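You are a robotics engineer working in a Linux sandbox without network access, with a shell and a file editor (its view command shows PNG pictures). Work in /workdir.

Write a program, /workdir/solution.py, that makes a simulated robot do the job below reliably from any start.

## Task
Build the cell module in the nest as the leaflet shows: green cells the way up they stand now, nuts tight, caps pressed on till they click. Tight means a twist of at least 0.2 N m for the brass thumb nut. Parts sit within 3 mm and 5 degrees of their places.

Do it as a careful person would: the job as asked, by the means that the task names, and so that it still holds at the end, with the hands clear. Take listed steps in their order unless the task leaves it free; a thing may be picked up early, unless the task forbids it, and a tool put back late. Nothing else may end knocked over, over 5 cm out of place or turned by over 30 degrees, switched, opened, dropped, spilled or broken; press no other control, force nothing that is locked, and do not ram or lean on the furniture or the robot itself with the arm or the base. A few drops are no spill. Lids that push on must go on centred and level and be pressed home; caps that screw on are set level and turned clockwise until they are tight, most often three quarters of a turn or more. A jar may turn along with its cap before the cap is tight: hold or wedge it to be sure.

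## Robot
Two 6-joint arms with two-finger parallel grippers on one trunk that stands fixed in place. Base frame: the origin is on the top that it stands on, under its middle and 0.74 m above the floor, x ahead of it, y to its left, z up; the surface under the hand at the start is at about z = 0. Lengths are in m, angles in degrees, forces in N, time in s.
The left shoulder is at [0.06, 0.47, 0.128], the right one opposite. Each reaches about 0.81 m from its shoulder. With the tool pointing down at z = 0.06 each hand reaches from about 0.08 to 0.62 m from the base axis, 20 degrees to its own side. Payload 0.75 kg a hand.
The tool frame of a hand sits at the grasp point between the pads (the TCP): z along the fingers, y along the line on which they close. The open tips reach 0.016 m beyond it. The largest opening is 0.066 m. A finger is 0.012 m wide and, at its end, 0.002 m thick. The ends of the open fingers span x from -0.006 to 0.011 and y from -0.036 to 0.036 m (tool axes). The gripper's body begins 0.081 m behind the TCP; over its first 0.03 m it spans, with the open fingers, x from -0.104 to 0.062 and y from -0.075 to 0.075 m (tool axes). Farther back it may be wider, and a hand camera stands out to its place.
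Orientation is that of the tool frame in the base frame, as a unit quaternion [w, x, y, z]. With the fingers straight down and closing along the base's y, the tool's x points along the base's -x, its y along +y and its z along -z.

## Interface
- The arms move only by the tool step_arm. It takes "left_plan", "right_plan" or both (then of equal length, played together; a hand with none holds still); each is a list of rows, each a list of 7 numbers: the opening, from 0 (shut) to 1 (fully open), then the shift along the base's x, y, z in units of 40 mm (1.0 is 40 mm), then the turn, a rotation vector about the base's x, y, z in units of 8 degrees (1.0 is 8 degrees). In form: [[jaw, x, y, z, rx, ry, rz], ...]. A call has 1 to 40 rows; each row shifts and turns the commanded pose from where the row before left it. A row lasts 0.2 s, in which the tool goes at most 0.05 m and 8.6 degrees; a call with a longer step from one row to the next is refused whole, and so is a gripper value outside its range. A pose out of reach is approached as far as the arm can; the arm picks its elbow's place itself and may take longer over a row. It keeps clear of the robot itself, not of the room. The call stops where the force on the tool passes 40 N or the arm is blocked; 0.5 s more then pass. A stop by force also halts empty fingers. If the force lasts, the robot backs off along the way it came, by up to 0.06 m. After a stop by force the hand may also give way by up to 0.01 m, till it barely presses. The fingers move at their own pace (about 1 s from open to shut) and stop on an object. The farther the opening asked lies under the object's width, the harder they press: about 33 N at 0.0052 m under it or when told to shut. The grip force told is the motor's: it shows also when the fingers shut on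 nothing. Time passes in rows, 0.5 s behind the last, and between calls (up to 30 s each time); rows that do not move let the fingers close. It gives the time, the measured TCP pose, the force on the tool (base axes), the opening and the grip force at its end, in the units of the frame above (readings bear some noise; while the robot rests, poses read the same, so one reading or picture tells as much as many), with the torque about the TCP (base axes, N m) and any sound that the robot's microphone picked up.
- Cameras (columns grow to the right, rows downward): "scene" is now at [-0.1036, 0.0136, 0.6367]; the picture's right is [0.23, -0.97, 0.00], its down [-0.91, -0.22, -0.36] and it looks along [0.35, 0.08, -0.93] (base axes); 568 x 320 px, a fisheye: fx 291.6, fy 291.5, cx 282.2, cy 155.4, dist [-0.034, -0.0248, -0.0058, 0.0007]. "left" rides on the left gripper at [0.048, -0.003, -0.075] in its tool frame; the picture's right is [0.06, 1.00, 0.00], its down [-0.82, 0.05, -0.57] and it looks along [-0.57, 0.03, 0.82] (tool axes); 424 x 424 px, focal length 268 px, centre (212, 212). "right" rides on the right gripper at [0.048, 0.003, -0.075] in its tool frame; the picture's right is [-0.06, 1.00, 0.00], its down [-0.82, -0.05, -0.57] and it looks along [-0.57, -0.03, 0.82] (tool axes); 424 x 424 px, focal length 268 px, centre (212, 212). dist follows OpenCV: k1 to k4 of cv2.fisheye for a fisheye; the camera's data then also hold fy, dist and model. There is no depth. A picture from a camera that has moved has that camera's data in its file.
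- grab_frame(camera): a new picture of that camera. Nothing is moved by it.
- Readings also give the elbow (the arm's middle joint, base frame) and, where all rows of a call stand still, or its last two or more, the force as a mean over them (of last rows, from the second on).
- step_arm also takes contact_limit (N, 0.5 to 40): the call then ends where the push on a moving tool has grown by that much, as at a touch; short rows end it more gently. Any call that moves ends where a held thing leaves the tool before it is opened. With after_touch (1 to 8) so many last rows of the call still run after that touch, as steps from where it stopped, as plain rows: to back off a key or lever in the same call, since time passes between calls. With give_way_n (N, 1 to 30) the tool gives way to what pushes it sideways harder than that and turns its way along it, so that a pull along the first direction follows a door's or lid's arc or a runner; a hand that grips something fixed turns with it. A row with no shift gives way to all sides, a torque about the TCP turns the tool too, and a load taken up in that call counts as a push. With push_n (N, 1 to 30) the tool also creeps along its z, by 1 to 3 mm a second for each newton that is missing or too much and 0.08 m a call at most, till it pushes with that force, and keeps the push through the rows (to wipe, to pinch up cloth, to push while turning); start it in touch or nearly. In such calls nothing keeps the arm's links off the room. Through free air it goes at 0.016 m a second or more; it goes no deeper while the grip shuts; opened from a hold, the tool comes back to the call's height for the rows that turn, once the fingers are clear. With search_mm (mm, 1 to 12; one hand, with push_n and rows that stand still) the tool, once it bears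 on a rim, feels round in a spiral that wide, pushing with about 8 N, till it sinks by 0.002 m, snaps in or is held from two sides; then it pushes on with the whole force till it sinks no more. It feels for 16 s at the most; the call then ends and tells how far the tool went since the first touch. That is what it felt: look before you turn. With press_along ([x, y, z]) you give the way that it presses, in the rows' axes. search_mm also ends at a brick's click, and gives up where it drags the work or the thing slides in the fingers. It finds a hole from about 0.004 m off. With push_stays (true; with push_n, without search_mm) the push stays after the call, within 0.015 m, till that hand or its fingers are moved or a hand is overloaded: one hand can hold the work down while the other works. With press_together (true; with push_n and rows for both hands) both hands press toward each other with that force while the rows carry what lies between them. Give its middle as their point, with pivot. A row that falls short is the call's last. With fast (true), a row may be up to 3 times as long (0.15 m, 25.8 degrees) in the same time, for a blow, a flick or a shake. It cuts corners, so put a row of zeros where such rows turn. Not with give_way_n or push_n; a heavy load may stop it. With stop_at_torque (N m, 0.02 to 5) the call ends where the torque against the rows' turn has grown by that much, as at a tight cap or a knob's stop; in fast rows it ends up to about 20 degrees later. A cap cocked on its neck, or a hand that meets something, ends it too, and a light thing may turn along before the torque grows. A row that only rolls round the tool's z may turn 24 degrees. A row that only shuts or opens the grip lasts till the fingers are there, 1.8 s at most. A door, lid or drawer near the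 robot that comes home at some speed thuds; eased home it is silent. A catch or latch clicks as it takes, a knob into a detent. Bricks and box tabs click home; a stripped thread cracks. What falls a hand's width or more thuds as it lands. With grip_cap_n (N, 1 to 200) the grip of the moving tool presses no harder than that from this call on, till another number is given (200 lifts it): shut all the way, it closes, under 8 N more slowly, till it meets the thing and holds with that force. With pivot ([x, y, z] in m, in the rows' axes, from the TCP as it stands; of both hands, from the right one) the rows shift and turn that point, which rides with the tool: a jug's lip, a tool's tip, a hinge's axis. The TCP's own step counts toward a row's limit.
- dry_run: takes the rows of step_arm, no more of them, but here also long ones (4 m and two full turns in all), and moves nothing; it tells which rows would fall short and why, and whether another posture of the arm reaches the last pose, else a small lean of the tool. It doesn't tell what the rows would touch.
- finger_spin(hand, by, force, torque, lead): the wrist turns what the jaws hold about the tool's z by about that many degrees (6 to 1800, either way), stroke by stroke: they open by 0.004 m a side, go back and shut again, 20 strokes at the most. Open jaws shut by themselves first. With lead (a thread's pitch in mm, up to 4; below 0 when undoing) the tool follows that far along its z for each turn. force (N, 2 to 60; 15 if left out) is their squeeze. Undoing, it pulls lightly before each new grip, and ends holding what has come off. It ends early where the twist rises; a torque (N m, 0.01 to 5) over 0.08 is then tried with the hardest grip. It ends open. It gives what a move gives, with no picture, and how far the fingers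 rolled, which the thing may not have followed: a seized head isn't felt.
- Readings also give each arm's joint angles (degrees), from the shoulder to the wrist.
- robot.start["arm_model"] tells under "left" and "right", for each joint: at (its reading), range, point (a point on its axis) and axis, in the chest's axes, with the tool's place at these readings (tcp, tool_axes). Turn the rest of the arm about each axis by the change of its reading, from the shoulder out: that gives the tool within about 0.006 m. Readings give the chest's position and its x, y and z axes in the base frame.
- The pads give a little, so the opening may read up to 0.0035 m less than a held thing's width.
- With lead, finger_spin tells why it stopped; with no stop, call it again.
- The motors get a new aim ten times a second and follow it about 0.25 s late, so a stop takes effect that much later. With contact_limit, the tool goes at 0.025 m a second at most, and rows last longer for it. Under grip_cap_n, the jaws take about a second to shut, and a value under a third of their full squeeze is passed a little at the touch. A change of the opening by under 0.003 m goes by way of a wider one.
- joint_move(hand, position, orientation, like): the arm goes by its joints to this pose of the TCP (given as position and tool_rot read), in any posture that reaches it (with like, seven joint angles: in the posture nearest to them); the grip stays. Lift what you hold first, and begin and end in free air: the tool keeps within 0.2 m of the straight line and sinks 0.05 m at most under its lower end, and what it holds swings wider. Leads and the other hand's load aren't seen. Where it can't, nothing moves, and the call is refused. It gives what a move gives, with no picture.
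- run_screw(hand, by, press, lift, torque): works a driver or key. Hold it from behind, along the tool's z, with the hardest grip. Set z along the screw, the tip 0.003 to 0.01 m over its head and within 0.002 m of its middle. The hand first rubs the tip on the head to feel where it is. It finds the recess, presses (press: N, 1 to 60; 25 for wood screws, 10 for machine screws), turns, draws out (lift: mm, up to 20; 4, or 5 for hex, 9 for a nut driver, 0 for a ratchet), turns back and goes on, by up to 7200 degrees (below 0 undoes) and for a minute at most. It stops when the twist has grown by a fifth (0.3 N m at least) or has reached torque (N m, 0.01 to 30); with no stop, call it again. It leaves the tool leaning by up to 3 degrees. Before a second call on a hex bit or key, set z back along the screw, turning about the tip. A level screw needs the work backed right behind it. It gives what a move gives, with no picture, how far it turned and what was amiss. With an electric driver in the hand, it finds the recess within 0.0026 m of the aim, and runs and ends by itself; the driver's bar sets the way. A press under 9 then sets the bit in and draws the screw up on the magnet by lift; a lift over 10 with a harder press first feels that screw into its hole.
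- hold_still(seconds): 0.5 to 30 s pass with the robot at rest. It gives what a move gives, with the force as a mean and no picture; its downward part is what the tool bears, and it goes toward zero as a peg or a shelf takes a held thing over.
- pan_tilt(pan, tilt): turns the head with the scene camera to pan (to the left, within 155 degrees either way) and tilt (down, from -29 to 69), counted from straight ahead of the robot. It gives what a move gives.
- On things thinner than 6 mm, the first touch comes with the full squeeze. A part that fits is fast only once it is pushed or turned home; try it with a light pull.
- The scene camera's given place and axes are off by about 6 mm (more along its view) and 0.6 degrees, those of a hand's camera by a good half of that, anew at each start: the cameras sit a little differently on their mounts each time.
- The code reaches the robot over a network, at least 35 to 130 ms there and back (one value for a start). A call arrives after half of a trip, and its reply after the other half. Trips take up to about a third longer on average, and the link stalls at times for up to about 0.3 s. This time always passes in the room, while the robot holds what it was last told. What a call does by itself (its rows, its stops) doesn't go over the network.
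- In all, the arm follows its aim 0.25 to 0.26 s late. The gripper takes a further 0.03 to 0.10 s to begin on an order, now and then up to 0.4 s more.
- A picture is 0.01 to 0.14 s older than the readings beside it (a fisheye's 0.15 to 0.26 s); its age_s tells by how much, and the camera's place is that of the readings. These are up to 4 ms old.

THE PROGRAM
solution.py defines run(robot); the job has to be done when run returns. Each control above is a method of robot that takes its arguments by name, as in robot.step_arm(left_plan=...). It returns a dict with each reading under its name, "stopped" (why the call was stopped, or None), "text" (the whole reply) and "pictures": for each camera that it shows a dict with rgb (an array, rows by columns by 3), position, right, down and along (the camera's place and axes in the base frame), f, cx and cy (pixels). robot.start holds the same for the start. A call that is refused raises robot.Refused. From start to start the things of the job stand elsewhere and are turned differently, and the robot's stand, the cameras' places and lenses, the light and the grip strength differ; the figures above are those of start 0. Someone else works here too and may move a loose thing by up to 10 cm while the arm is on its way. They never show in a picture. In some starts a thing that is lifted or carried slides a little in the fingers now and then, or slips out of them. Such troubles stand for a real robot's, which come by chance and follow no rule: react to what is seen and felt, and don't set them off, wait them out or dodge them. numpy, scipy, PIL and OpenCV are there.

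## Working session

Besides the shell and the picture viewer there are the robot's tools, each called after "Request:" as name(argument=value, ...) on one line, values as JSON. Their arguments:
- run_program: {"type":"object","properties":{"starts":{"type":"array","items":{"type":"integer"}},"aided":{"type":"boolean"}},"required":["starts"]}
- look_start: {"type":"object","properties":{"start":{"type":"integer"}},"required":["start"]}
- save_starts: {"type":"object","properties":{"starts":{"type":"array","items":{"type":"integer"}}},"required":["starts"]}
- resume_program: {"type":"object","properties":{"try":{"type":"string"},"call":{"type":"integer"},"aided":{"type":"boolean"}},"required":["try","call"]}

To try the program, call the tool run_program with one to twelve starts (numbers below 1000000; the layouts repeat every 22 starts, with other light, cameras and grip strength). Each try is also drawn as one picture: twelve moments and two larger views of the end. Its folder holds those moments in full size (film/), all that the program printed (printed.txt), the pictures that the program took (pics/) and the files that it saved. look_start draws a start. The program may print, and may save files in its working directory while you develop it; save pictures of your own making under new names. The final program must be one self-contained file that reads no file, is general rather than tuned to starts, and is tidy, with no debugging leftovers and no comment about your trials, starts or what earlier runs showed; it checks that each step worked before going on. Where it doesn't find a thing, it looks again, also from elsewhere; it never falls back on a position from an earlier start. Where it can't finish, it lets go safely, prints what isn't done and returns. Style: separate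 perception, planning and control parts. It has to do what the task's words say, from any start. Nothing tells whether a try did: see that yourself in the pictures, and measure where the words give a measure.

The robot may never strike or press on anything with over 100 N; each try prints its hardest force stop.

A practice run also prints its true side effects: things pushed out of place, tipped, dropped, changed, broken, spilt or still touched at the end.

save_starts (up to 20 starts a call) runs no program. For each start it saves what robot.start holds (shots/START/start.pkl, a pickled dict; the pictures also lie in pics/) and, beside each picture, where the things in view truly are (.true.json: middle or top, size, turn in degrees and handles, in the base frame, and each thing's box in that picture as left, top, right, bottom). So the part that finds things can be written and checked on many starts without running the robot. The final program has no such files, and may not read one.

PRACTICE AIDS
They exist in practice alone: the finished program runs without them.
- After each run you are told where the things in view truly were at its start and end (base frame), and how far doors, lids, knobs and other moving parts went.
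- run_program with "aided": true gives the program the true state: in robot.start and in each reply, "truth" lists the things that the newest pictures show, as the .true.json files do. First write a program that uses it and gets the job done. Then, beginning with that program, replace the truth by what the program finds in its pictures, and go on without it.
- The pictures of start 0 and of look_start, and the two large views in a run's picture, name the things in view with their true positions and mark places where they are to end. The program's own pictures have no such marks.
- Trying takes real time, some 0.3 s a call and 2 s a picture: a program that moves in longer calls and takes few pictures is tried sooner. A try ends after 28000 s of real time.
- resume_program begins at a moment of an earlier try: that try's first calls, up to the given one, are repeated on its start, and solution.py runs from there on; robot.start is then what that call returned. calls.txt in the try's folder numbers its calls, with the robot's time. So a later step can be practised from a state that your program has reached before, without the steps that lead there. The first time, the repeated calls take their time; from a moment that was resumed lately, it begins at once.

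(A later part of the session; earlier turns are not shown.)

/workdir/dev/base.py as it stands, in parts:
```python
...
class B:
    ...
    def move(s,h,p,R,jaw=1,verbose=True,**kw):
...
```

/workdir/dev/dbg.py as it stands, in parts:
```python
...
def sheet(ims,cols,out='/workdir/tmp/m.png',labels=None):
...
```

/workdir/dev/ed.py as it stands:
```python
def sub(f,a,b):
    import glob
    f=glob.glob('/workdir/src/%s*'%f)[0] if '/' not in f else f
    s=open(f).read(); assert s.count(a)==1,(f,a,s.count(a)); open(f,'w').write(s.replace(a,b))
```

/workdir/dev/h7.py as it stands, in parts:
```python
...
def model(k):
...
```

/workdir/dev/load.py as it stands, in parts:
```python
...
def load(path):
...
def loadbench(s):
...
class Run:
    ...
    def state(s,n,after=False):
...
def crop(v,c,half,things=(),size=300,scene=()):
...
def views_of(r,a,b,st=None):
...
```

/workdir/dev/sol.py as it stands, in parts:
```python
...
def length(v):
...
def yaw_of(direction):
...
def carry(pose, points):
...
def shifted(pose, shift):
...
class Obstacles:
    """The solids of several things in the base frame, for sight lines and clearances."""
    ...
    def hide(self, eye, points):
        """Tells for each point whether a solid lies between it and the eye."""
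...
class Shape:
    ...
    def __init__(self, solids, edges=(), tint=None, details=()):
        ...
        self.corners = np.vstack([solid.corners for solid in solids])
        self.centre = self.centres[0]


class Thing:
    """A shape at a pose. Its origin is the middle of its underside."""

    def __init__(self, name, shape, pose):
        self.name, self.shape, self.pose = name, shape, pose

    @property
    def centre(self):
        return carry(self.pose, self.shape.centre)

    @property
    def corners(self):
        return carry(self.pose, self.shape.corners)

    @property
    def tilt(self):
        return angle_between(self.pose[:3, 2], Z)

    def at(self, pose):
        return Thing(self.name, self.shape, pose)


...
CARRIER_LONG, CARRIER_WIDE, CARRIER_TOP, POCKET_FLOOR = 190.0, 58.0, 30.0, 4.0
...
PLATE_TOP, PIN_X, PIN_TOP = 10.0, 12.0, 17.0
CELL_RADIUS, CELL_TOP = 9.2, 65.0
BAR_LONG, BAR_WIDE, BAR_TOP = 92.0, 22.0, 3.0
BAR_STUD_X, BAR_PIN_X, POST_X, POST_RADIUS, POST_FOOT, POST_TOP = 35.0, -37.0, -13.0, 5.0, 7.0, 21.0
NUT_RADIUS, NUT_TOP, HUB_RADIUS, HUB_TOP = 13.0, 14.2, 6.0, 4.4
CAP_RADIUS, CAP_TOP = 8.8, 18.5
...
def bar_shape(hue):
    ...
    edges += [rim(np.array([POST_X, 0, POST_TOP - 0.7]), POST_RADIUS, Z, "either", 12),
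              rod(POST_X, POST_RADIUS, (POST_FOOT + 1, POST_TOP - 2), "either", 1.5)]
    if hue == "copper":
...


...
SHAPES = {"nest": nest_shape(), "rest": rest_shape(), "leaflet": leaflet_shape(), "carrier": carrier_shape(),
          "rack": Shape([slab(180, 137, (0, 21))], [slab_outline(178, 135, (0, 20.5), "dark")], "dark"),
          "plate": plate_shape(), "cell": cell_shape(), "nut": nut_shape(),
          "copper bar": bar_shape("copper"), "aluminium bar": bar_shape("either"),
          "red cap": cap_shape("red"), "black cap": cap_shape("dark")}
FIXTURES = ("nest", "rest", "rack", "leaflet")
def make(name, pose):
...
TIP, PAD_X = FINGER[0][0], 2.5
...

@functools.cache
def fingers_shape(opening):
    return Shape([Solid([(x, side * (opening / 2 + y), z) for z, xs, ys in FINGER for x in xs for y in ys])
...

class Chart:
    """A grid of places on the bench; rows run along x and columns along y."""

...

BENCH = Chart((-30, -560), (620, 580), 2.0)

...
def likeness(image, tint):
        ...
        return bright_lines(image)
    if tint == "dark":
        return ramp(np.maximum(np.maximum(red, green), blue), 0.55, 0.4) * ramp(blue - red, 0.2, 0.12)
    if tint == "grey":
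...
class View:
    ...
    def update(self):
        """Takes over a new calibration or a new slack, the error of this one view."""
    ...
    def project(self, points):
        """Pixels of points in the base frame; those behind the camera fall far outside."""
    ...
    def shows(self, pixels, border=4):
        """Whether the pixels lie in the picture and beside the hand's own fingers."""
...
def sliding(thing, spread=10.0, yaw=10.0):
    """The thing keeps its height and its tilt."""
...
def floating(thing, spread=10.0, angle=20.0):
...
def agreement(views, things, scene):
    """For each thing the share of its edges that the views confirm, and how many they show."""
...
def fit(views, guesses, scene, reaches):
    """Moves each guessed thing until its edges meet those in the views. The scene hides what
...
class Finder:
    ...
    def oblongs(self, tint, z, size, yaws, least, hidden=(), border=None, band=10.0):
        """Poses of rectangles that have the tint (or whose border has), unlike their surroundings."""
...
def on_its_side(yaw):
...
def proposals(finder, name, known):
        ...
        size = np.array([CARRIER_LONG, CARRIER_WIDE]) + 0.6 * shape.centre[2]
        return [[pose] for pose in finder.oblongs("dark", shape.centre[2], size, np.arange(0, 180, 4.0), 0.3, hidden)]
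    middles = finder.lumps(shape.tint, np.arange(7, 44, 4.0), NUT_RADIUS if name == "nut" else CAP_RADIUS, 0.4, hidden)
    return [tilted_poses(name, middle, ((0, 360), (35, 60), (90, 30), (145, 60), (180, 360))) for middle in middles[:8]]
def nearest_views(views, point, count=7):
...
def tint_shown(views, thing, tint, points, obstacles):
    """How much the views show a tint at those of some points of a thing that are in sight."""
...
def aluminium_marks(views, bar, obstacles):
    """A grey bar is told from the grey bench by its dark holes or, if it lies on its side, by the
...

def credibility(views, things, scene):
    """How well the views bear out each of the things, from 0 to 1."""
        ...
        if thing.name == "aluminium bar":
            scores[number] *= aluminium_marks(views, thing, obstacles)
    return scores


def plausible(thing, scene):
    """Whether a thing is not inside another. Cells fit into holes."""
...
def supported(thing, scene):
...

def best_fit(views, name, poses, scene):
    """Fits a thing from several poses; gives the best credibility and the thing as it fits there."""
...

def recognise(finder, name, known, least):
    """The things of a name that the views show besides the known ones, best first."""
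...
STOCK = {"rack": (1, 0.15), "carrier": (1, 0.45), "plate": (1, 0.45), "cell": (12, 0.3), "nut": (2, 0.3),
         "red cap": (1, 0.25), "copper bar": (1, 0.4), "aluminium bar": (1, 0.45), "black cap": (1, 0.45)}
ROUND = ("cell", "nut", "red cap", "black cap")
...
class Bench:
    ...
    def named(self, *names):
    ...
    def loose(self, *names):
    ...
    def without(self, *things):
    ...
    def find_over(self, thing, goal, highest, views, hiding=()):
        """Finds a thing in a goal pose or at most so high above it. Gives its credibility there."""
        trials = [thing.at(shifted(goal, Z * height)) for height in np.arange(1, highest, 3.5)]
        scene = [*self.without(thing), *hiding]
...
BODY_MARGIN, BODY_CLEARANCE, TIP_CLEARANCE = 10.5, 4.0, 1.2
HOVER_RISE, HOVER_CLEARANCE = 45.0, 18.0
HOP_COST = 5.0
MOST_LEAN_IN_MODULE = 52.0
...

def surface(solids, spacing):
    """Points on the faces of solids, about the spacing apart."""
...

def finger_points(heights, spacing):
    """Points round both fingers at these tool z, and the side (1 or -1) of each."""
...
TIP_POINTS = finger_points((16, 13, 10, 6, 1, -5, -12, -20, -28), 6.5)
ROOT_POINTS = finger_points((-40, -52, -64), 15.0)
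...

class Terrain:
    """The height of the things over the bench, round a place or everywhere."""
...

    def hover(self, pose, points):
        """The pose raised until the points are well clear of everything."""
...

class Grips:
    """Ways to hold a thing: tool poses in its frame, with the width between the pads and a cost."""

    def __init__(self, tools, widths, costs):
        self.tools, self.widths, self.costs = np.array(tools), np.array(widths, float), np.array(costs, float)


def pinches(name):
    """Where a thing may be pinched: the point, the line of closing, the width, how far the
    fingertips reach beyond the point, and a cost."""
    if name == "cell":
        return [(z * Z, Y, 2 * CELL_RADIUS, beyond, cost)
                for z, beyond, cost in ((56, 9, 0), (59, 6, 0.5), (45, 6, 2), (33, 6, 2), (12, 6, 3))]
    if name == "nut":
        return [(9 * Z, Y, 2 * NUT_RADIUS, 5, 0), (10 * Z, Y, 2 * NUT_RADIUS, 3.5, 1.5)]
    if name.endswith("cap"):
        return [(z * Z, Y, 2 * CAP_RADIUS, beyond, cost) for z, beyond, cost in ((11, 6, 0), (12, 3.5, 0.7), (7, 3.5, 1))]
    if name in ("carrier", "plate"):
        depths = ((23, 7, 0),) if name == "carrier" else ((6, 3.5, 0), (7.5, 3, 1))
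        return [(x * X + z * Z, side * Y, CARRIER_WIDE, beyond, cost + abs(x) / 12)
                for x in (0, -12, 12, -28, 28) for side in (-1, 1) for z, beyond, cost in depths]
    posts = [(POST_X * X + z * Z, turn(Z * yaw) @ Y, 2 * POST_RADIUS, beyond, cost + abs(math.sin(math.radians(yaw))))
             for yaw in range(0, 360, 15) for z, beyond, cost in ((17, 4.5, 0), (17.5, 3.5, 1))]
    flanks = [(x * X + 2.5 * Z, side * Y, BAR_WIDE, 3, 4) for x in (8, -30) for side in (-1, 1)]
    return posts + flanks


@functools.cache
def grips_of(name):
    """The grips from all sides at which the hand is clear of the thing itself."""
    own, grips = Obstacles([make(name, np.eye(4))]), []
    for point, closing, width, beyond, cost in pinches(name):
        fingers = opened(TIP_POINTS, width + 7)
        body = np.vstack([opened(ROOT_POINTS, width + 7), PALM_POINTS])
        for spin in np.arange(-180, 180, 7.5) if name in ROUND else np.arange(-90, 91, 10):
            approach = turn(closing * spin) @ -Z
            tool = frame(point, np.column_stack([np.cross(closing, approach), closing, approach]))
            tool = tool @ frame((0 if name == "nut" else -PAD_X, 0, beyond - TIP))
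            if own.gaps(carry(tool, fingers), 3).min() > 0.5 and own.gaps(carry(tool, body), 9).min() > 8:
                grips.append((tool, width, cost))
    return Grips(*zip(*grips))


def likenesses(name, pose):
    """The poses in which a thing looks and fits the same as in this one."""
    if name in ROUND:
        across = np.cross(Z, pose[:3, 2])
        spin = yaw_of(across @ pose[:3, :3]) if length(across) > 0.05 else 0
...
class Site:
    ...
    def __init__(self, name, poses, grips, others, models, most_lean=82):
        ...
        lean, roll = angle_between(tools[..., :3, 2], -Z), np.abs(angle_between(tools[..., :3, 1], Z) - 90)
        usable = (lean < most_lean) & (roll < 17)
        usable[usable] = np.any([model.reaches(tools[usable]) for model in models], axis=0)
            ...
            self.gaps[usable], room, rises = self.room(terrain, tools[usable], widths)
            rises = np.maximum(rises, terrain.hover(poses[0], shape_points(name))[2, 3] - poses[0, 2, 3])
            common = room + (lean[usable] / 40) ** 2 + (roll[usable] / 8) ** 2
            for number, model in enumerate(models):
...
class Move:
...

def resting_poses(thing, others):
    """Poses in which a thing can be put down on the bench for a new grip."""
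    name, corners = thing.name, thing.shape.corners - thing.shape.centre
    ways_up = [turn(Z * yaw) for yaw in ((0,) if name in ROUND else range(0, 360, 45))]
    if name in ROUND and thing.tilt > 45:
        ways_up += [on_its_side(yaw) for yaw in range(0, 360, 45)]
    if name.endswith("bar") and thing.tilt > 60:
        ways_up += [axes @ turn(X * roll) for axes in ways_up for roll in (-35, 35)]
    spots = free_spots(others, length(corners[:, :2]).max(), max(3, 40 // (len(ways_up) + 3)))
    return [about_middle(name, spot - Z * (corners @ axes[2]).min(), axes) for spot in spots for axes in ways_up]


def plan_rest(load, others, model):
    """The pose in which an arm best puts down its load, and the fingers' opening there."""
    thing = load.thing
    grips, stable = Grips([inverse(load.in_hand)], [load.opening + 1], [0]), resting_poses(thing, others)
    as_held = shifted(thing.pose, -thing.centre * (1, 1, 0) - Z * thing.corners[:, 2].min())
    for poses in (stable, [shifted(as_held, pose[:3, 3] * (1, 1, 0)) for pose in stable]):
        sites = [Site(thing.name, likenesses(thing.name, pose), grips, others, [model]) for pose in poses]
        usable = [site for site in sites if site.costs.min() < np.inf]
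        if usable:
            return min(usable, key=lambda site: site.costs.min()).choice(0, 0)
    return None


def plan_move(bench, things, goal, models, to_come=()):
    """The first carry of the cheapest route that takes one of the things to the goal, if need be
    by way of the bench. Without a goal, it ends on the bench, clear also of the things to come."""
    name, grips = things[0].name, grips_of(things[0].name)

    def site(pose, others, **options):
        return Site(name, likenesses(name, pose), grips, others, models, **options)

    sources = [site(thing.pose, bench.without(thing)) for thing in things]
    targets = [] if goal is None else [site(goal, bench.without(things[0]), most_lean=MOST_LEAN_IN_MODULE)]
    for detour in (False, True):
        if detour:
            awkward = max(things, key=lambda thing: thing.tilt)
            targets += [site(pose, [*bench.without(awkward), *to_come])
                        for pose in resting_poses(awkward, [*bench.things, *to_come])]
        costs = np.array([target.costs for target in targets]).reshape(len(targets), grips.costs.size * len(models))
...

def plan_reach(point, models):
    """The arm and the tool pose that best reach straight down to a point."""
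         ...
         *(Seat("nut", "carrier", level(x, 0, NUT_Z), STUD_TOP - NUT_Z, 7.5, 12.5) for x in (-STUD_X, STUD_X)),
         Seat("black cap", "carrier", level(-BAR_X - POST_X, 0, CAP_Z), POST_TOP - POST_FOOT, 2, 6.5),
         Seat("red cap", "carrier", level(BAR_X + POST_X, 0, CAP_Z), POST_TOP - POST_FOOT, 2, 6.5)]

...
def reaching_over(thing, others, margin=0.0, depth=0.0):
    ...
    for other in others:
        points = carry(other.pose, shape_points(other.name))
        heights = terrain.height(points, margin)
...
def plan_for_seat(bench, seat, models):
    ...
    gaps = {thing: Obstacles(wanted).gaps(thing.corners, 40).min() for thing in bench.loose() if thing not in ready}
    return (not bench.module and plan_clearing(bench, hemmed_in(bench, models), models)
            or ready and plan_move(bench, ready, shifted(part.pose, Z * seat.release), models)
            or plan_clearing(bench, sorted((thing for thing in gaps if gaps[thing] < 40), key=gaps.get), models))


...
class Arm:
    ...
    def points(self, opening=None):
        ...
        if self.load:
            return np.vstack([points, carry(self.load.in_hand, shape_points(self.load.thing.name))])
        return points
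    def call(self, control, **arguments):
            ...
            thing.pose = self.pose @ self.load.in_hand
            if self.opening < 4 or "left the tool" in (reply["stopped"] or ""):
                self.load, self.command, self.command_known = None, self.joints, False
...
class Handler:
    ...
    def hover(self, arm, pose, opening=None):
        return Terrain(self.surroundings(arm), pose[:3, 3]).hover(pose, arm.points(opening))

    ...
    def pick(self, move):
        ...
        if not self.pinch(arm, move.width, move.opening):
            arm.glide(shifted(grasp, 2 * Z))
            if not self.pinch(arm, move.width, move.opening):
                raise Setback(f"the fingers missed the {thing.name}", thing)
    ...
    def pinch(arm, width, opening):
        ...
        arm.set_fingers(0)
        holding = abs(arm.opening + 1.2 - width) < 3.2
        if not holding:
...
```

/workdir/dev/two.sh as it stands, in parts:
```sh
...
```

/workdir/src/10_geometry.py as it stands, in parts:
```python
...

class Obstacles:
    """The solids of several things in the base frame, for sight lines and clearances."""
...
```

View /workdir/tmp/m.png

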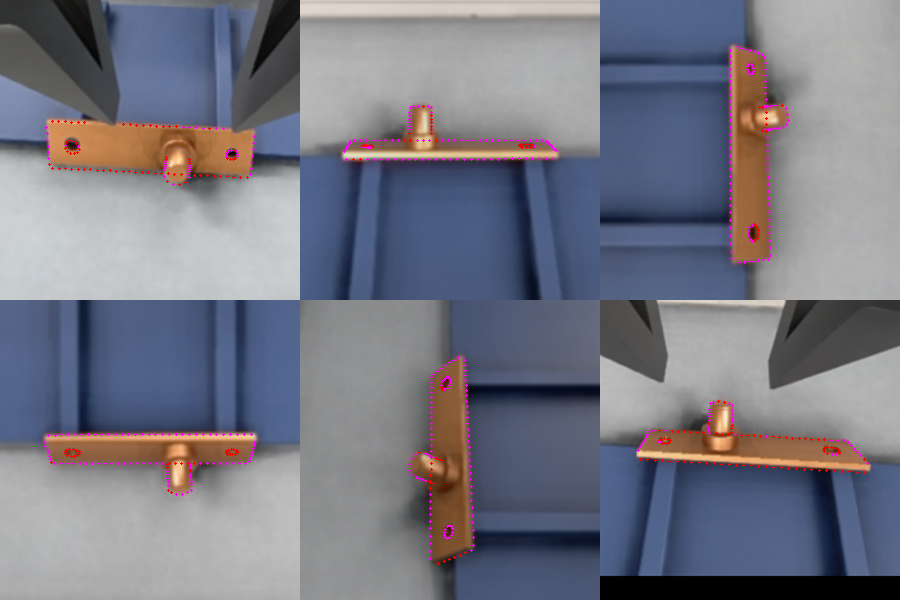

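```bash
cd /workdir/dev && python - <<'E'
from load import *
rig,views,truth=load(17); b,models=loadbench(17)
for a,m in zip(rig.arms,models): a.model.errors=m.errors
for v in views: v.update()
t=b.named('aluminium bar')[0]; print(t.pose.round(2),[(x.name,x.pose[:3,3].round()) for x in b.things if length(x.centre-t.centre)<130])
vs=nearest_views(views,t.centre,4)
r=Run('025_start2'); bb=r.state(392); p=bb.bench.named('plate')[0]
sheet([crop(v,t.centre,70,[t] if k%2 else [],size=330) for k,v in enumerate(vs)]+[crop(v,p.centre,100,[],size=330) for v in views_of(r,392,395,bb)+nearest_views(views_of(r,0,85,bb),p.centre,1)]+[crop(v,np.array([390,-130,20.]),100,size=330) for v in views_of(Run('025_start15'),413,429)[1:3]],4)
E
```

```text
[[ -0.01   0.33   0.94 291.52]
 [  1.     0.01   0.01 108.02]
 [ -0.     0.94  -0.33  11.71]
 [  0.     0.     0.     1.  ]] [('nest', array([227., 100.,  -0.])), ('rest', array([357., 102.,   0.])), ('nut', array([288., 224.,   3.])), ('copper bar', array([383., 133.,  14.])), ('aluminium bar', array([292., 108.,  12.]))]
```

View /workdir/tmp/m.png

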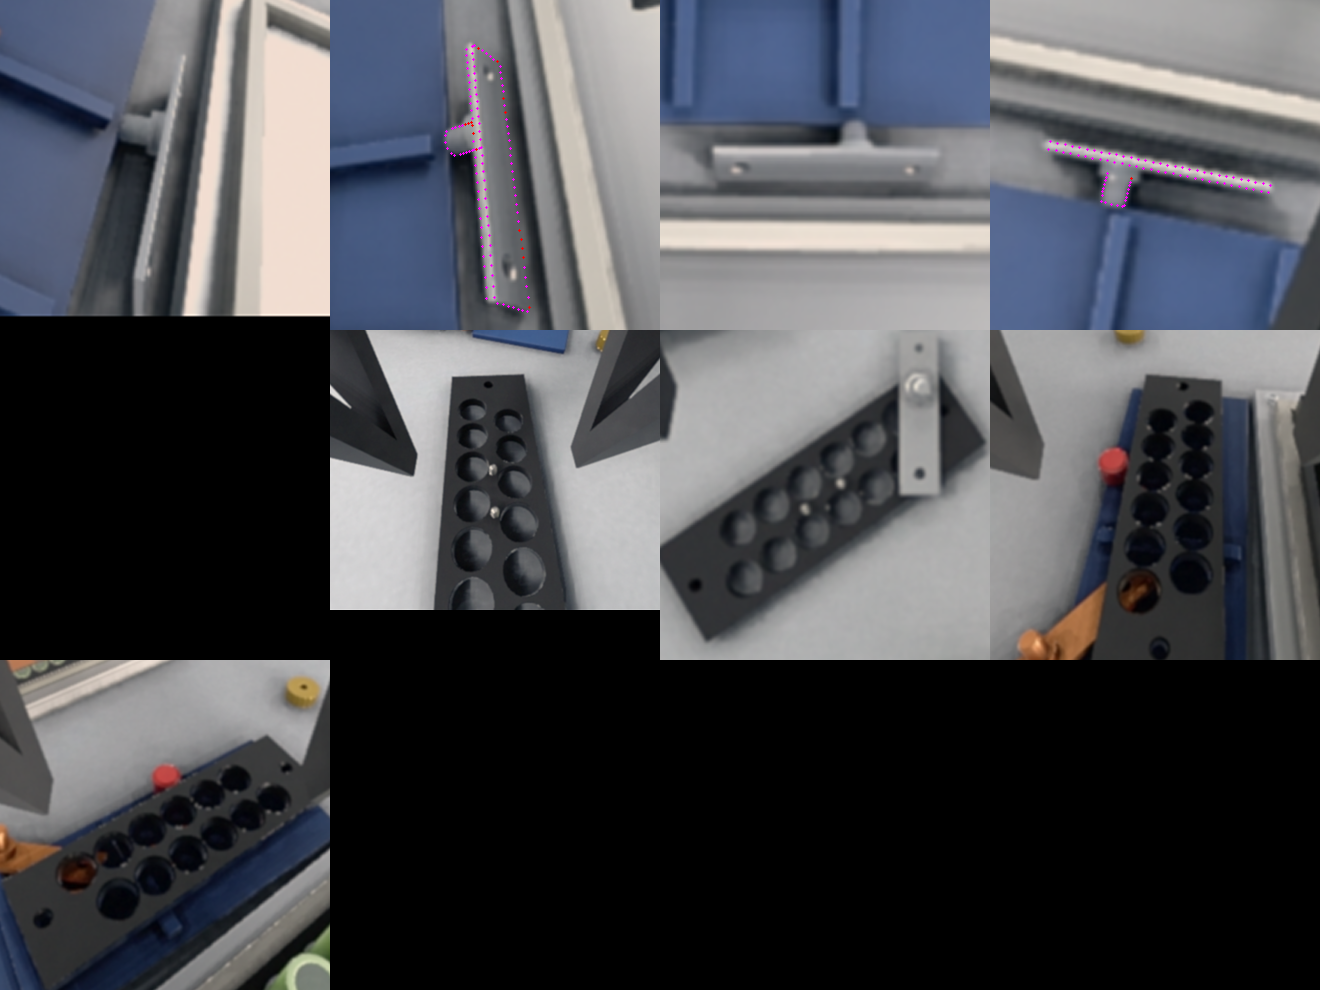

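```bash
cd /workdir && cp -r src bak/src_04 && cd dev && grep -h "shut 0\.\|shut -0\|shut 1\.[0-9] " ../runs/02*/log.txt | head -5; cat > k3.py <<'E'
from load import *
def pins(views,plate,scene):
    ob=Obstacles(scene); out=[]
    up=np.sign(plate.pose[2,2])
    for v in views:
        row=[]
        for x in (-PIN_X,PIN_X,-33,33):
            pts=carry(plate.pose,[(x+a,b,5+up*z) for a in(-1,0,1) for b in (-1,0,1) for z in (7,9,11)]); px=v.project(pts)
            if v.shows(px).all() and not ob.hide(v.eye,pts).any():
                c,r=px.round().astype(int).T; row.append(np.sort(v.image[r,c].mean(1))[-4])
        if len(row)==4: out.append((min(row[:2]),np.mean(row[:2]),np.mean(row[2:])))
    return np.array(out).reshape(-1,3)
if __name__=='__main__':
  for s in range(int(sys.argv[1]),20,2):
    rig,views,truth=load(s); b,models=loadbench(s)
    for a,m in zip(rig.arms,models): a.model.errors=m.errors
    for v in views: v.update()
    p=b.named('plate')[0]; o=pins(nearest_views(views,p.centre),p,b.without(p)); print(s,len(o),o.mean(0).round(2),o.min(0).round(2))
  if sys.argv[1]=='1':
    r=Run('025_start15'); b=r.state(412); p=b.bench.named('plate')[0]; vs=views_of(r,367,429,b)
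    for z in (0,4,8,12):
        q=p.at(shifted(p.pose,Z*z)); fit(vs,[floating(q,4,15)],[],(7,5,3,2)); o=pins(nearest_views(vs,q.centre),q,b.bench.without(p,*b.bench.loose())); print(q.pose[:3,3].round(1),round(q.tilt),agreement(vs,[q],[])[0],len(o),o.mean(0).round(2),o.max(0).round(2))
E
bash two.sh k3.py 2>&1 | paste - - -
```

```text
[392]     shut 0.0 [  1.8 -18.9  -0.1]
[395]     shut 0.2 [  0.6 -12.4  -0.5]
[832]     shut 0.0 [-2.8  8.6 -2. ]
[710]     shut 0.0 [ 5.4 11.6 -1.7]
[742]     shut 0.0 [ 4.2  6.4 -1.6]
0 6 [0.84 0.9  0.27] [0.62 0.75 0.19]	2 6 [0.8  0.85 0.29] [0.67 0.68 0.2 ]	4 4 [0.8  0.86 0.25] [0.65 0.8  0.21]
6 5 [1.   1.07 0.26] [0.76 0.81 0.23]	8 6 [0.85 0.88 0.29] [0.64 0.65 0.19]	10 2 [0.95 0.98 0.63] [0.89 0.92 0.58]
12 7 [0.89 0.97 0.27] [0.35 0.43 0.2 ]	14 6 [0.91 0.95 0.26] [0.75 0.82 0.2 ]	16 5 [0.78 0.83 0.28] [0.63 0.66 0.23]
18 5 [0.88 0.94 0.24] [0.66 0.76 0.21]	1 5 [0.95 0.99 0.33] [0.78 0.82 0.24]	3 6 [0.72 0.81 0.26] [0.37 0.52 0.18]
5 4 [0.72 0.76 0.36] [0.56 0.62 0.23]	7 6 [0.77 0.79 0.37] [0.34 0.37 0.25]	9 7 [1.06 1.15 0.29] [0.79 0.88 0.2 ]
11 7 [0.8  0.86 0.33] [0.25 0.37 0.21]	13 7 [0.82 0.88 0.26] [0.63 0.7  0.18]	15 6 [0.99 1.07 0.26] [0.8  0.88 0.15]
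17 6 [0.65 0.7  0.31] [0.46 0.51 0.2 ]	19 5 [0.73 0.8  0.69] [0.17 0.32 0.51]	Traceback (most recent call last):
  File "/workdir/dev/k3.py", line 20, in <module>	    r=Run('025_start15'); b=r.state(412); p=b.bench.named('plate')[0]; vs=views_of(r,367,429,b)	                                            ~~~~~~~~~~~~~~~~~~~~~~^^^
IndexError: list index out of range		
```

```bash
cd /workdir/dev && python - <<'E'
from ed import sub
import re
def cut(num,start,end):
    import glob
    f=glob.glob('/workdir/src/%s*'%num)[0]; s=open(f).read(); a=s.index(start); b=s.index(end,a); open(f,'w').write(s[:a]+s[b:]); return s[a:b]
chart=cut('30','class Chart:','BENCH = Chart')
terrain=cut('45','class Terrain:','    def hover(self, pose, points):')
cut('45','    def hover(self, pose, points):','class Grips:')
surf=cut('45','def surface(solids','def finger_points')
cut('45','@functools.cache\ndef shape_points','class Grips:')
sub('45','class Grips:','''def hovering(pose, points, terrain):
    """The pose raised until the points are well clear of everything."""
    return shifted(pose, Z * max(HOVER_RISE, HOVER_CLEARANCE - terrain.clearance(pose, points, BODY_MARGIN)))


class Grips:''')
sub('45','terrain.hover(poses[0], shape_points(name))','hovering(poses[0], SHAPES[name].points, terrain)')
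sub('60','Terrain(self.surroundings(arm), pose[:3, 3]).hover(pose, arm.points(opening))','hovering(pose, arm.points(opening), Terrain(self.surroundings(arm), pose[:3, 3]))')
sub('48','shape_points(other.name)','other.shape.points')
sub('50','shape_points(self.load.thing.name)','self.load.thing.shape.points')
sub('10','class Obstacles:',surf+'class Obstacles:')
f='/workdir/src/10_geometry.py'; s=open(f).read().rstrip()+'\n\n\n'+chart+terrain.rstrip()+'\n\n\n'; open(f,'w').write(s)
sub('20','''        self.centre = self.centres[0]
''','''        self.centre = self.centres[0]

    @functools.cached_property
    def points(self):
        return surface(self.solids, 12.0)

    @functools.cached_property
    def hull_normals(self):
        return ConvexHull(self.corners).equations[:, :3]
''')
sub('20','''    def at(self, pose):
        return Thing(self.name, self.shape, pose)
''','''    @property
    def resting_axes(self):
        """The axes once the thing lies on the side of its hull that is most nearly down."""
        normals = self.shape.hull_normals @ self.pose[:3, :3].T
        return turn_onto(normals[normals[:, 2].argmin()], -Z) @ self.pose[:3, :3]

    def at(self, pose):
        return Thing(self.name, self.shape, pose)

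    def laid(self, spot, axes):
        """The thing with these axes, its middle over a spot, and its lowest point as high as that."""
        lowest = (self.shape.corners @ axes[2]).min()
        return self.at(frame((spot - axes @ self.shape.centre) * (1, 1, 0) + Z * (spot[2] - lowest), axes))
''')
sub('20','5.0, 7.0, 21.0','5.0, 9.0, 21.0')
sub('20','(POST_FOOT + 1, POST_TOP - 2)','(POST_FOOT, POST_TOP - 2)')
sub('48','level(-BAR_X - POST_X, 0, CAP_Z), POST_TOP - POST_FOOT, 2, 6.5)','level(-BAR_X - POST_X, 0, CAP_Z), POST_TOP - POST_FOOT, 0, 4.5)')
sub('48','level(BAR_X + POST_X, 0, CAP_Z), POST_TOP - POST_FOOT, 2, 6.5)','level(BAR_X + POST_X, 0, CAP_Z), POST_TOP - POST_FOOT, 0, 4.5)')
sub('40','np.arange(1, highest, 3.5)','np.arange(0, highest, 3.5)')
# perception
sub('30','''    if tint == "dark":
        return ramp(np.maximum''','''    if tint == "glint":
        return ramp(cv2.dilate(green, np.ones((3, 3))), 0.45, 0.7)
    if tint == "dark":
        return ramp(np.maximum''')
sub('35','''        return [[pose] for pose in finder.oblongs("dark", shape.centre[2], size, np.arange(0, 180, 4.0), 0.3, hidden)]
''','''        places = finder.oblongs("dark", shape.centre[2], size, np.arange(0, 180, 4.0), 0.3, hidden)
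        return [[make(name, place).laid(place[:3, 3], place[:3, :3] @ turn(X * roll)).pose
                 for roll in ((0, 180) if name == "plate" else (0, -90, 90))] for place in places]
''')
sub('35','''def credibility(views, things, scene):''','''def plate_marks(views, plate, obstacles):
    """The top of the plate has two bright pins, and its underside has none."""
    upright = plate.tilt < 90
    pins = [(x, 0, PLATE_TOP + z if upright else -z) for x in (-PIN_X, PIN_X) for z in (2, 4, 6)]
    shown = ramp(np.mean([0.5, *tint_shown(views, plate, "glint", pins, obstacles)]), 0.1, 0.4)
    return 0.6 + 0.4 * (shown if upright else 1 - shown)


def credibility(views, things, scene):''')
sub('35','''            scores[number] *= aluminium_marks(views, thing, obstacles)
''','''            scores[number] *= aluminium_marks(views, thing, obstacles)
        if thing.name == "plate":
            scores[number] *= plate_marks(views, thing, obstacles)
''')
cut('35','def best_fit(','def recognise(')
sub('35','def recognise(','''def at_rest(thing, terrain):
    """The thing as it would rest on the level surface below it that is nearest in height."""
    floors = np.append(terrain.height(carry(thing.pose, thing.shape.points), 0), 0)
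    floor = floors[np.abs(floors - thing.corners[:, 2].min()).argmin()]
    return thing.laid(np.append(thing.centre[:2], floor), thing.resting_axes)


def best_fit(views, name, poses, scene):
    """Fits a thing from several poses, both freely and at rest, which is the likelier. Gives the
    best credibility and the thing as it fits there."""
    free = [make(name, pose) for pose in poses]
    views = nearest_views(views, free[0].centre)
    if not views:
        return 0.0, free[0]
    if free[0].shape.radii[0] > 60:
        fit(views, [sliding(thing) for thing in free], scene, (24, 16, 10, 6))
    fit(views, [sliding(thing) if name in FIXTURES else floating(thing, 4, 15) for thing in free], scene, (7, 5, 3, 2))
    terrain = Terrain(scene, free[0].centre)
    resting = [] if name in FIXTURES else [at_rest(thing, terrain) for thing in free]
    things = free + resting
    for thing in free:
        thing.pose = shifted(thing.pose, -Z * min(0, thing.corners[:, 2].min() + 1.5))
    fit(views, [sliding(thing, 3, 6) for thing in things], scene, (4, 3, 2))
    scores = credibility(views, things, scene) * [plausible(thing, scene) and supported(thing, scene) for thing in things]
    scores *= 1 if len(views) > 1 or name in FIXTURES else 0.5
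    best = np.argmax(scores * [(1 if thing in resting else 0.88) - 0.1 * ramp(thing.tilt, 30, 150) for thing in things])
    return scores[best], things[best]


def recognise(''')
# planning
cut('45','def pinches(name):','def likenesses(')
sub('45','def likenesses(','''def pinches(name):
    """Where a thing may be pinched: the point, the line of closing, the width, how far the
    fingertips reach beyond the point, and a cost."""
    if name == "cell":
        return [(z * Z, Y, 2 * CELL_RADIUS, beyond, cost)
                for z, beyond, cost in ((56, 9, 0), (59, 6, 0.5), (45, 6, 2), (33, 6, 2), (12, 6, 3), (33, 3, 5))]
    if name == "nut":
        return [(z * Z, Y, 2 * NUT_RADIUS, beyond, cost) for z, beyond, cost in ((9, 5, 0), (10, 3.5, 1.5), (9, 2, 4))]
    if name.endswith("cap"):
        return [(z * Z, Y, 2 * CAP_RADIUS, beyond, cost) for z, beyond, cost in ((11, 6, 0), (12, 3.5, 0.7), (7, 3.5, 1))]
    if name == "carrier":
        return (slab_pinches((0, -12, 12, -28, 28), CARRIER_WIDE, ((23, 7, 0),))
                + edge_pinches((0,), CARRIER_WIDE, CARRIER_TOP))
    if name == "plate":
        return (slab_pinches((0, -12, 12, -28, 28, -50, 50), CARRIER_WIDE, ((6, 3.5, 0), (7.5, 3, 1), (4, 3.5, 1)))
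                + edge_pinches((0, -40, 40), CARRIER_WIDE, PLATE_TOP))
    posts = [(POST_X * X + z * Z, turn(Z * yaw) @ Y, 2 * POST_RADIUS, beyond, cost + abs(math.sin(math.radians(yaw))))
             for yaw in range(0, 360, 15) for z, beyond, cost in ((17.5, 4.5, 0), (19, 3.5, 0.7))]
    return (posts + slab_pinches((8, -30, 30), BAR_WIDE, ((2.5, 3, 3), (1, 2, 4)))
            + edge_pinches((8, -30, 30), BAR_WIDE, BAR_TOP))


def slab_pinches(xs, wide, depths):
    return [(x * X + z * Z, side * Y, wide, beyond, cost + abs(x) / 12)
            for x in xs for side in (-1, 1) for z, beyond, cost in depths]


def edge_pinches(xs, wide, thick):
    """Pinches across the thickness of a slab, for when it stands on a long edge."""
    return [(np.array([x, edge * (wide / 2 - 4), thick / 2]), side * Z, thick, 4, 4 + abs(x) / 12)
            for x in xs for edge in (-1, 1) for side in (-1, 1)]


@functools.cache
def grips_of(name):
    """The grips from all sides at which the hand is clear of the thing itself. Those at which
    the fingers would catch on it if they came a little too low cost more."""
    own, grips = Obstacles([make(name, np.eye(4))]), []
    for point, closing, width, beyond, cost in pinches(name):
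        fingers = opened(TIP_POINTS, width + 2)
        body = np.vstack([opened(ROOT_POINTS, width + 7), PALM_POINTS])
        across = -Y * np.sign(point[1]) if closing[2] else -Z
        for spin in np.arange(-40, 41, 20) if closing[2] else np.arange(-180, 180, 7.5 if name in ROUND else 10):
            approach = turn(closing * spin) @ across
            tool = frame(point, np.column_stack([np.cross(closing, approach), closing, approach]))
            tool = tool @ frame((0 if name == "nut" else -PAD_X, 0, beyond - TIP))
            if own.gaps(carry(tool, fingers), 3).min() > 0.3 and own.gaps(carry(tool, body), 9).min() > 8:
                catching = own.gaps(carry(tool, fingers) + 3 * across, 3).min() < 0.3
                grips.append((tool, width, cost + 2 * catching, 48 if closing[2] else 17))
    return Grips(*zip(*grips))


def likenesses(''')
sub('45','''    """Ways to hold a thing: tool poses in its frame, with the width between the pads and a cost."""

    def __init__(self, tools, widths, costs):
        self.tools, self.widths, self.costs = np.array(tools), np.array(widths, float), np.array(costs, float)
''','''    """Ways to hold a thing: tool poses in its frame, with the width between the pads, a cost,
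    and by how much the line of closing may slope."""

    def __init__(self, tools, widths, costs, slopes):
        self.tools, self.widths, self.costs, self.slopes = map(np.array, (tools, widths, costs, slopes))
''')
sub('45','(roll < 17)','(roll < grips.slopes)')
sub('45','(roll[usable] / 8) ** 2','np.minimum(roll[usable] / 8, 2.2) ** 2')
cut('45','def resting_poses(','def plan_reach(')
sub('45','def plan_reach(','''def resting_poses(thing, others):
    """Poses in which a thing can be put down on the bench for a new grip. A flat thing that has
    to be turned over may be let go on an edge, from where it tips onto its underside."""
    ways_up = [np.eye(3)]
    if thing.tilt > 45:
        ways_up.append(thing.resting_axes)
        if thing.name in ROUND:
            ways_up.append(on_its_side(0))
        else:
            ways_up += [turn(axis * tilt) for axis in (X, -X, Y, -Y) for tilt in (35, 52)]
    ways_up = [turn(Z * yaw) @ axes for axes in ways_up
               for yaw in range(0, 360, 360 if thing.name in ROUND and abs(axes[2, 2]) > 0.99 else 45)]
    radius = length((thing.shape.corners - thing.shape.centre) * (1, 1, thing.tilt > 45)).max()
    spots = free_spots(others, radius, max(3, 40 // (len(ways_up) + 3)))
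    return [thing.laid(spot, axes).pose for spot in spots for axes in ways_up]


def plan_rest(load, others, model):
    """The pose in which an arm best puts down its load, and the fingers' opening there."""
    thing = load.thing
    grips, stable = Grips([inverse(load.in_hand)], [load.opening + 1], [0], [60]), resting_poses(thing, others)
    for poses in (stable, [thing.laid(pose[:3, 3] * (1, 1, 0), thing.pose[:3, :3]).pose for pose in stable]):
        sites = [Site(thing.name, likenesses(thing.name, pose), grips, others, [model]) for pose in poses]
        usable = [site for site in sites if site.costs.min() < np.inf]
        if usable:
            return min(usable, key=lambda site: site.costs.min()).choice(0, 0)
    return None


def plan_move(bench, things, goal, models, to_come=()):
    """The first carry of the cheapest route that takes one of the things to the goal, if need be
    by way of the bench. Without a goal, it ends upright on the bench, clear also of the things to come."""
    name, grips = things[0].name, grips_of(things[0].name)

    def site(pose, others, **options):
        return Site(name, likenesses(name, pose), grips, others, models, **options)

    def best_move(targets, remaining):
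        costs = np.array([target.costs.ravel() for target in targets])
        routes = np.array([(costs + source.costs.ravel()).min(1) + remaining for source in sources])
        first, second = np.unravel_index(routes.argmin(), routes.shape)
        return Move(things[first], sources[first], targets[second], routes.min(), targets[second] in seats)

    sources = [site(thing.pose, bench.without(thing)) for thing in things]
    if min(source.costs.min() for source in sources) == np.inf:
        return None
    seats = [] if goal is None else [site(goal, bench.without(things[0]), most_lean=MOST_LEAN_IN_MODULE)]
    moves = [best_move(seats, 0)] if seats else []
    if not moves or moves[0].cost > 1.6 * HOP_COST:
        awkward = max(things, key=lambda thing: thing.tilt)
        others = [*bench.without(awkward), *to_come]
        stops = [site(pose, others) for pose in resting_poses(awkward, [*bench.things, *to_come])]
        moves += [best_move(stops, remaining_costs(stops, seats))] if stops else []
    return min((move for move in moves if move.cost < np.inf), key=lambda move: move.cost, default=None)


def remaining_costs(stops, seats):
    """For each stop on the bench, the cost of getting the thing upright and from there into its seat."""
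    tilts = np.array([angle_between(stop.poses[0, :3, 2], Z) for stop in stops])
    costs = np.array([stop.costs.ravel() for stop in stops])
    remaining = np.where(tilts < 60, tilts / 15, np.inf)
    for seat in seats:
        remaining += HOP_COST + np.where(tilts < 1, (costs + seat.costs.ravel()).min(1), 1)
    for _ in range(2):
        onward = (costs + remaining[:, None]).min(0)
        remaining = np.where(tilts < 60, remaining, (costs + onward).min(1) + HOP_COST)
    return remaining


def plan_reach(''')
sub('48','''    return (not bench.module and plan_clearing(bench, hemmed_in(bench, models), models)
            or ready and plan_move(bench, ready, shifted(part.pose, Z * seat.release), models)
            or plan_clearing(bench, sorted((thing for thing in gaps if gaps[thing] < 40), key=gaps.get), models))
''','''    goal, neighbours = shifted(part.pose, Z * seat.release), sorted((thing for thing in gaps if gaps[thing] < 40), key=gaps.get)
    return (not bench.module and plan_clearing(bench, hemmed_in(bench, models), models)
            or ready and plan_move(bench, ready, goal, models)
            or plan_clearing(bench, neighbours, models)
            or plan_move(bench, wanted[:1], None if blockers else goal, models))
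''')
sub('50','if self.opening < 4 or','if self.opening < self.load.opening / 3 or')
sub('60','holding = abs(arm.opening + 1.2 - width) < 3.2','holding = abs(arm.opening + 1.2 - width) < 3.2 and arm.opening > 0.6')
sub('60','''            arm.glide(shifted(grasp, 2 * Z))
''','''            arm.glide(shifted(grasp, 3 * (thing.pose[:3, 2] if move.width == 2 * POST_RADIUS else Z)))
''')
E
cd .. && python build.py lib && cd dev && cat > p3.py <<'E'
from load import *
def desc(m):
    if m is None: return 'NONE'
    a,b=m.start@m.grip,m.end@m.grip
    return '%s%s%.0f/%.0f w%.0f t%.0f c%.1f'%(m.thing.name[:3],'LR'[m.arm],angle_between(a[:3,2],-Z),angle_between(b[:3,2],-Z),m.width,angle_between(m.end[:3,2],Z),m.cost)
def play(b,seat,models):
    out=[]
    for hop in range(6):
        m=plan_for_seat(b,seat,models); out.append(desc(m))
        if m is None: return False,out
        m.thing.pose=m.end
        if m.final: m.thing.pose=seat.goal(b); b.module.append(m.thing); return True,out
        if m.thing.tilt<60: m.thing.pose=m.thing.laid(m.thing.centre*(1,1,0),turn_onto(m.end[:3,2],Z)@m.end[:3,:3]).pose
    return False,out
if __name__=='__main__':
  for s in list(map(int,sys.argv[2:]) or range(20))[int(sys.argv[1])::2] if sys.argv[2:] else range(int(sys.argv[1]),20,2):
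    b,models=loadbench(s); t=time.time(); out=[]
    for seat in SEATS:
        ok,o=play(b,seat,models)
        if not ok or len(o)>1 or float(o[0].split('c')[-1])>2.5: out.append(' '.join(o))
        if not ok: break
    print(s,'%.0fs'%(time.time()-t),' | '.join(out),flush=True)
E
python - <<'E'
from load import *
for n in STOCK:
    if n!='rack': t=time.time(); g=grips_of(n); print(n,len(g.costs),'%.1fs'%(time.time()-t),end='; ')
E
bash two.sh p3.py 17 7 4 14 19 2
```

```text
carrier 128 0.2s; plate 942 0.9s; cell 256 0.1s; nut 144 0.1s; red cap 144 0.1s; copper bar 1186 1.6s; aluminium bar 1186 1.5s; black cap 144 0.1s; 17 55s aluL20/38 w3 t52 c19.3 carR10/10 w58 t0 c0.3 | celL5/0 w18 t90 c15.2 celR23/68 w18 t0 c9.7 celL8/7 w18 t0 c0.6
4 32s celL30/60 w18 t0 c9.5 celL8/7 w18 t0 c0.6 | celL16/75 w18 t0 c13.5 celR8/8 w18 t0 c0.6 | blaL9/8 w18 t90 c15.0 blaL45/45 w18 t0 c4.0
19 22s nutL15/15 w26 t0 c0.3 carR0/0 w58 t0 c0.0 | aluR10/10 w10 t0 c1.2 plaR0/0 w58 t0 c0.0
7 40s celR43/45 w18 t0 c3.3 | aluR10/0 w10 t0 c0.1 plaR0/0 w58 t0 c0.0 | copL1/50 w10 t0 c8.0
14 24s redL35/15 w18 t90 c17.2 redL52/38 w18 t0 c6.1
2 25s celL53/38 w18 t0 c13.1 celR0/0 w18 t0 c0.5 | aluR2/0 w10 t0 c0.1 plaR0/0 w58 t0 c0.0
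```

```bash
cd /workdir/dev && python - <<'E'
from ed import sub
sub('45','''    costs = np.array([stop.costs.ravel() for stop in stops])
    remaining = np.where(tilts < 60, tilts / 15, np.inf)
    for seat in seats:
        remaining += HOP_COST + np.where(tilts < 1, (costs + seat.costs.ravel()).min(1), 1)
    for _ in range(2):
        onward = (costs + remaining[:, None]).min(0)
        remaining = np.where(tilts < 60, remaining, (costs + onward).min(1) + HOP_COST)
    return remaining
''','''    costs, tipping = np.array([stop.costs.ravel() for stop in stops]), (tilts > 1) & (tilts < 60)
    remaining = np.where(tilts < 60, tilts / 15, np.inf)
    for seat in seats:
        remaining = HOP_COST + np.where(tipping, remaining + 1, (costs + seat.costs.ravel()).min(1))
    for _ in range(2):
        onward = (costs + (costs + remaining[:, None]).min(0)).min(1) + HOP_COST
        remaining = np.where(tipping, remaining, np.minimum(remaining, onward))
    return remaining
''')
E
cd .. && python build.py lib && cd dev && cat > p4.py <<'E'
from p3 import *
rng=np.random.default_rng(int(sys.argv[1])+10*int(sys.argv[2])); N=int(sys.argv[3]); names=sys.argv[4:]
WAYS={'cell':[(90,0)],'nut':[(0,0),(32,0),(180,0),(180,0),(90,0)],'red cap':[(0,0),(90,0),(180,0)],'copper bar':[(0,0),(0,110),(162,0)],'plate':[(0,0),(177,0)],'carrier':[(0,90)]}
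for trial in range(N):
    s=int(rng.choice([0,1,3,5,8,9,11,13,16,19,15])); b,models=loadbench(s); name=rng.choice(names or ['cell']*4+['nut']*3+['red cap']*2+['copper bar']*2+['plate'])
    k=rng.choice([i for i,x in enumerate(SEATS) if x.name==name])
    for seat in SEATS[:k]:
        t=b.loose(seat.name)[0]; t.pose=seat.goal(b); b.module.append(t)
    if k==0: b.things=[t for t in b.things if not(t.name.endswith('bar') and length(t.centre-b.named('nest')[0].centre)<100)]
    seat=SEATS[k]; t=b.loose(name)[0]; b.things=[x for x in b.things if x is t or x not in b.loose(name)]
    ter=Terrain(b.without(t),b.named('nest')[0].centre)
    while True:
        p,r=WAYS[name][rng.integers(len(WAYS[name]))]; axes=turn(Z*rng.uniform(0,360))@turn(Y*p)@turn(X*r)
        spot=(b.named('nest')[0].centre+rng.normal(0,1,3)*(70,100,0))*(1,1,0); q=t.laid(spot,axes); h=ter.height(carry(q.pose,q.shape.points),0)
        low=carry(q.pose,q.shape.points)[:,2]; floor=(h-low).max()
        if np.mean(np.abs(h-floor)<1.5)>.6 and floor<100 and spot[0]>40: break
    t.pose=shifted(q.pose,Z*floor); rel=carry(inverse(b.named('nest')[0].pose),t.centre); t0=time.time(); c=t.centre
    ok,o=play(b,seat,models)
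    if not ok or len(o)>3: print('OK ' if ok else 'BAD',s,k,name,(p,r),'yaw %.0f'%yaw_of(axes[:,2 if name in ROUND else 0]),c.round(),'rel',rel.round(),'floor %.0f'%floor,'%.0fs'%(time.time()-t0),' '.join(o),flush=True)
print('done',N)
E
timeout 570 bash two.sh p4.py 1 45
```

```text
BAD 13 8 cell (90, 0) yaw 85 [263. 102.  51.] rel [-4. -9. 51.] floor 42 0s NONE
done 45
BAD 16 19 red cap (90, 0) yaw -100 [350. 159.   9.] rel [-56.  71.   9.] floor 0 0s NONE
done 45
```

```bash
cd /workdir/dev && python - <<'E'
from ed import sub
sub('45','48 if closing[2] else 17','48 if closing[2] else 33')
E
cd .. && python build.py lib && cd dev && cat > p5.py <<'E'
from p3 import *
rng=np.random.default_rng(int(sys.argv[1]))
def stage(s,k):
    b,models=loadbench(s)
    for seat in SEATS[:k]:
        t=b.loose(seat.name)[0]; t.pose=seat.goal(b); b.module.append(t)
    return b,models
cases=[]
for s in (0,16) if sys.argv[1]=='0' else (19,5):
    cases+=[(s,8,'cell',(0,-7,42),(90,0,0)),(s,7,'cell',(10,-12,42),(90,0,0)),(s,4,'cell',(30,10,42),(90,0,40)),(s,11,'cell',(0,0,81),(90,0,10)),(s,11,'cell',(0,49,12),(90,0,0)),(s,11,'cell',(20,-62,0),(90,0,0)),
      (s,13,'plate',(0,-110,0),(177,0,10)),(s,14,'copper bar',(0,-100,0),(162,0,10)),(s,14,'copper bar',(0,-66,0),(0,110,0)),(s,16,'nut',(0,-66,0),(180,0,0)),(s,16,'nut',(0,10,81),(180,0,0)),(s,19,'red cap',(20,49,12),(90,0,70)),(s,19,'red cap',(0,-50,12),(180,0,70))]
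for s,k,name,(x,y,z),(p,r,yaw) in cases:
    b,models=stage(s,k); t=b.loose(name)[0]; b.things=[o for o in b.things if o is t or o not in b.loose(name)]; n=b.named('nest')[0].pose
    t.pose=t.laid(carry(n,(x,y,z)),n[:3,:3]@turn(Z*yaw)@turn(Y*p)@turn(X*r)).pose; b.things=[o for o in b.things if o is t or o not in b.loose() or length(o.centre-t.centre)>(130 if name=='plate' else 70)]
    t0=time.time(); ok,o=play(b,SEATS[k],models); print('OK ' if ok else 'BAD',s,name,(x,y,z),(p,r),'%.0fs'%(time.time()-t0),' '.join(o) if not ok or name in('plate','copper bar') else len(o),flush=True)
E
timeout 570 bash two.sh p5.py | grep -E "BAD|plate|copper"
```

```text
BAD 0 cell (0, -7, 42) (90, 0) 1s NONE
BAD 0 cell (10, -12, 42) (90, 0) 0s NONE
BAD 0 cell (20, -62, 0) (90, 0) 0s NONE
OK  0 plate (0, -110, 0) (177, 0) 31s plaL3/5 w58 t175 c23.2 plaR45/78 w58 t52 c18.1 plaR0/0 w58 t0 c0.0
OK  0 copper bar (0, -100, 0) (162, 0) 30s copL2/2 w22 t162 c28.6 copL52/58 w22 t52 c21.6 copR0/0 w10 t0 c0.4
OK  0 copper bar (0, -66, 0) (0, 110) 14s copR20/38 w3 t52 c25.0 copR0/0 w10 t0 c0.2
BAD 0 nut (0, 10, 81) (180, 0) 0s NONE
BAD 16 cell (0, -7, 42) (90, 0) 0s NONE
BAD 16 cell (10, -12, 42) (90, 0) 0s NONE
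BAD 16 cell (20, -62, 0) (90, 0) 0s NONE
OK  16 plate (0, -110, 0) (177, 0) 27s plaR7/5 w58 t175 c23.9 plaL45/78 w58 t52 c18.2 plaL0/0 w58 t0 c0.0
OK  16 copper bar (0, -100, 0) (162, 0) 31s copL2/2 w22 t162 c28.8 copL42/68 w22 t52 c19.7 copR30/30 w10 t0 c2.3
OK  16 copper bar (0, -66, 0) (0, 110) 16s copL20/38 w3 t52 c25.0 copL0/0 w10 t0 c0.2
BAD 19 cell (0, -7, 42) (90, 0) 1s NONE
BAD 19 cell (10, -12, 42) (90, 0) 0s NONE
BAD 19 cell (20, -62, 0) (90, 0) 0s NONE
BAD 19 plate (0, -110, 0) (177, 0) 7s plaL13/5 w58 t175 c25.1 NONE
OK  19 copper bar (0, -100, 0) (162, 0) 31s copL8/8 w22 t162 c28.4 copL42/68 w22 t52 c19.3 copL0/0 w10 t0 c0.5
OK  19 copper bar (0, -66, 0) (0, 110) 15s copL20/38 w3 t52 c25.7 copL0/0 w10 t0 c0.5
BAD 5 cell (0, -7, 42) (90, 0) 0s NONE
BAD 5 cell (10, -12, 42) (90, 0) 0s NONE
BAD 5 cell (20, -62, 0) (90, 0) 0s NONE
BAD 5 plate (0, -110, 0) (177, 0) 0s NONE
OK  5 copper bar (0, -100, 0) (162, 0) 24s copL2/2 w22 t162 c28.5 copL42/68 w22 t52 c19.8 copL0/0 w10 t0 c0.2
OK  5 copper bar (0, -66, 0) (0, 110) 18s copL20/38 w3 t52 c25.0 copL0/0 w10 t0 c0.2
```

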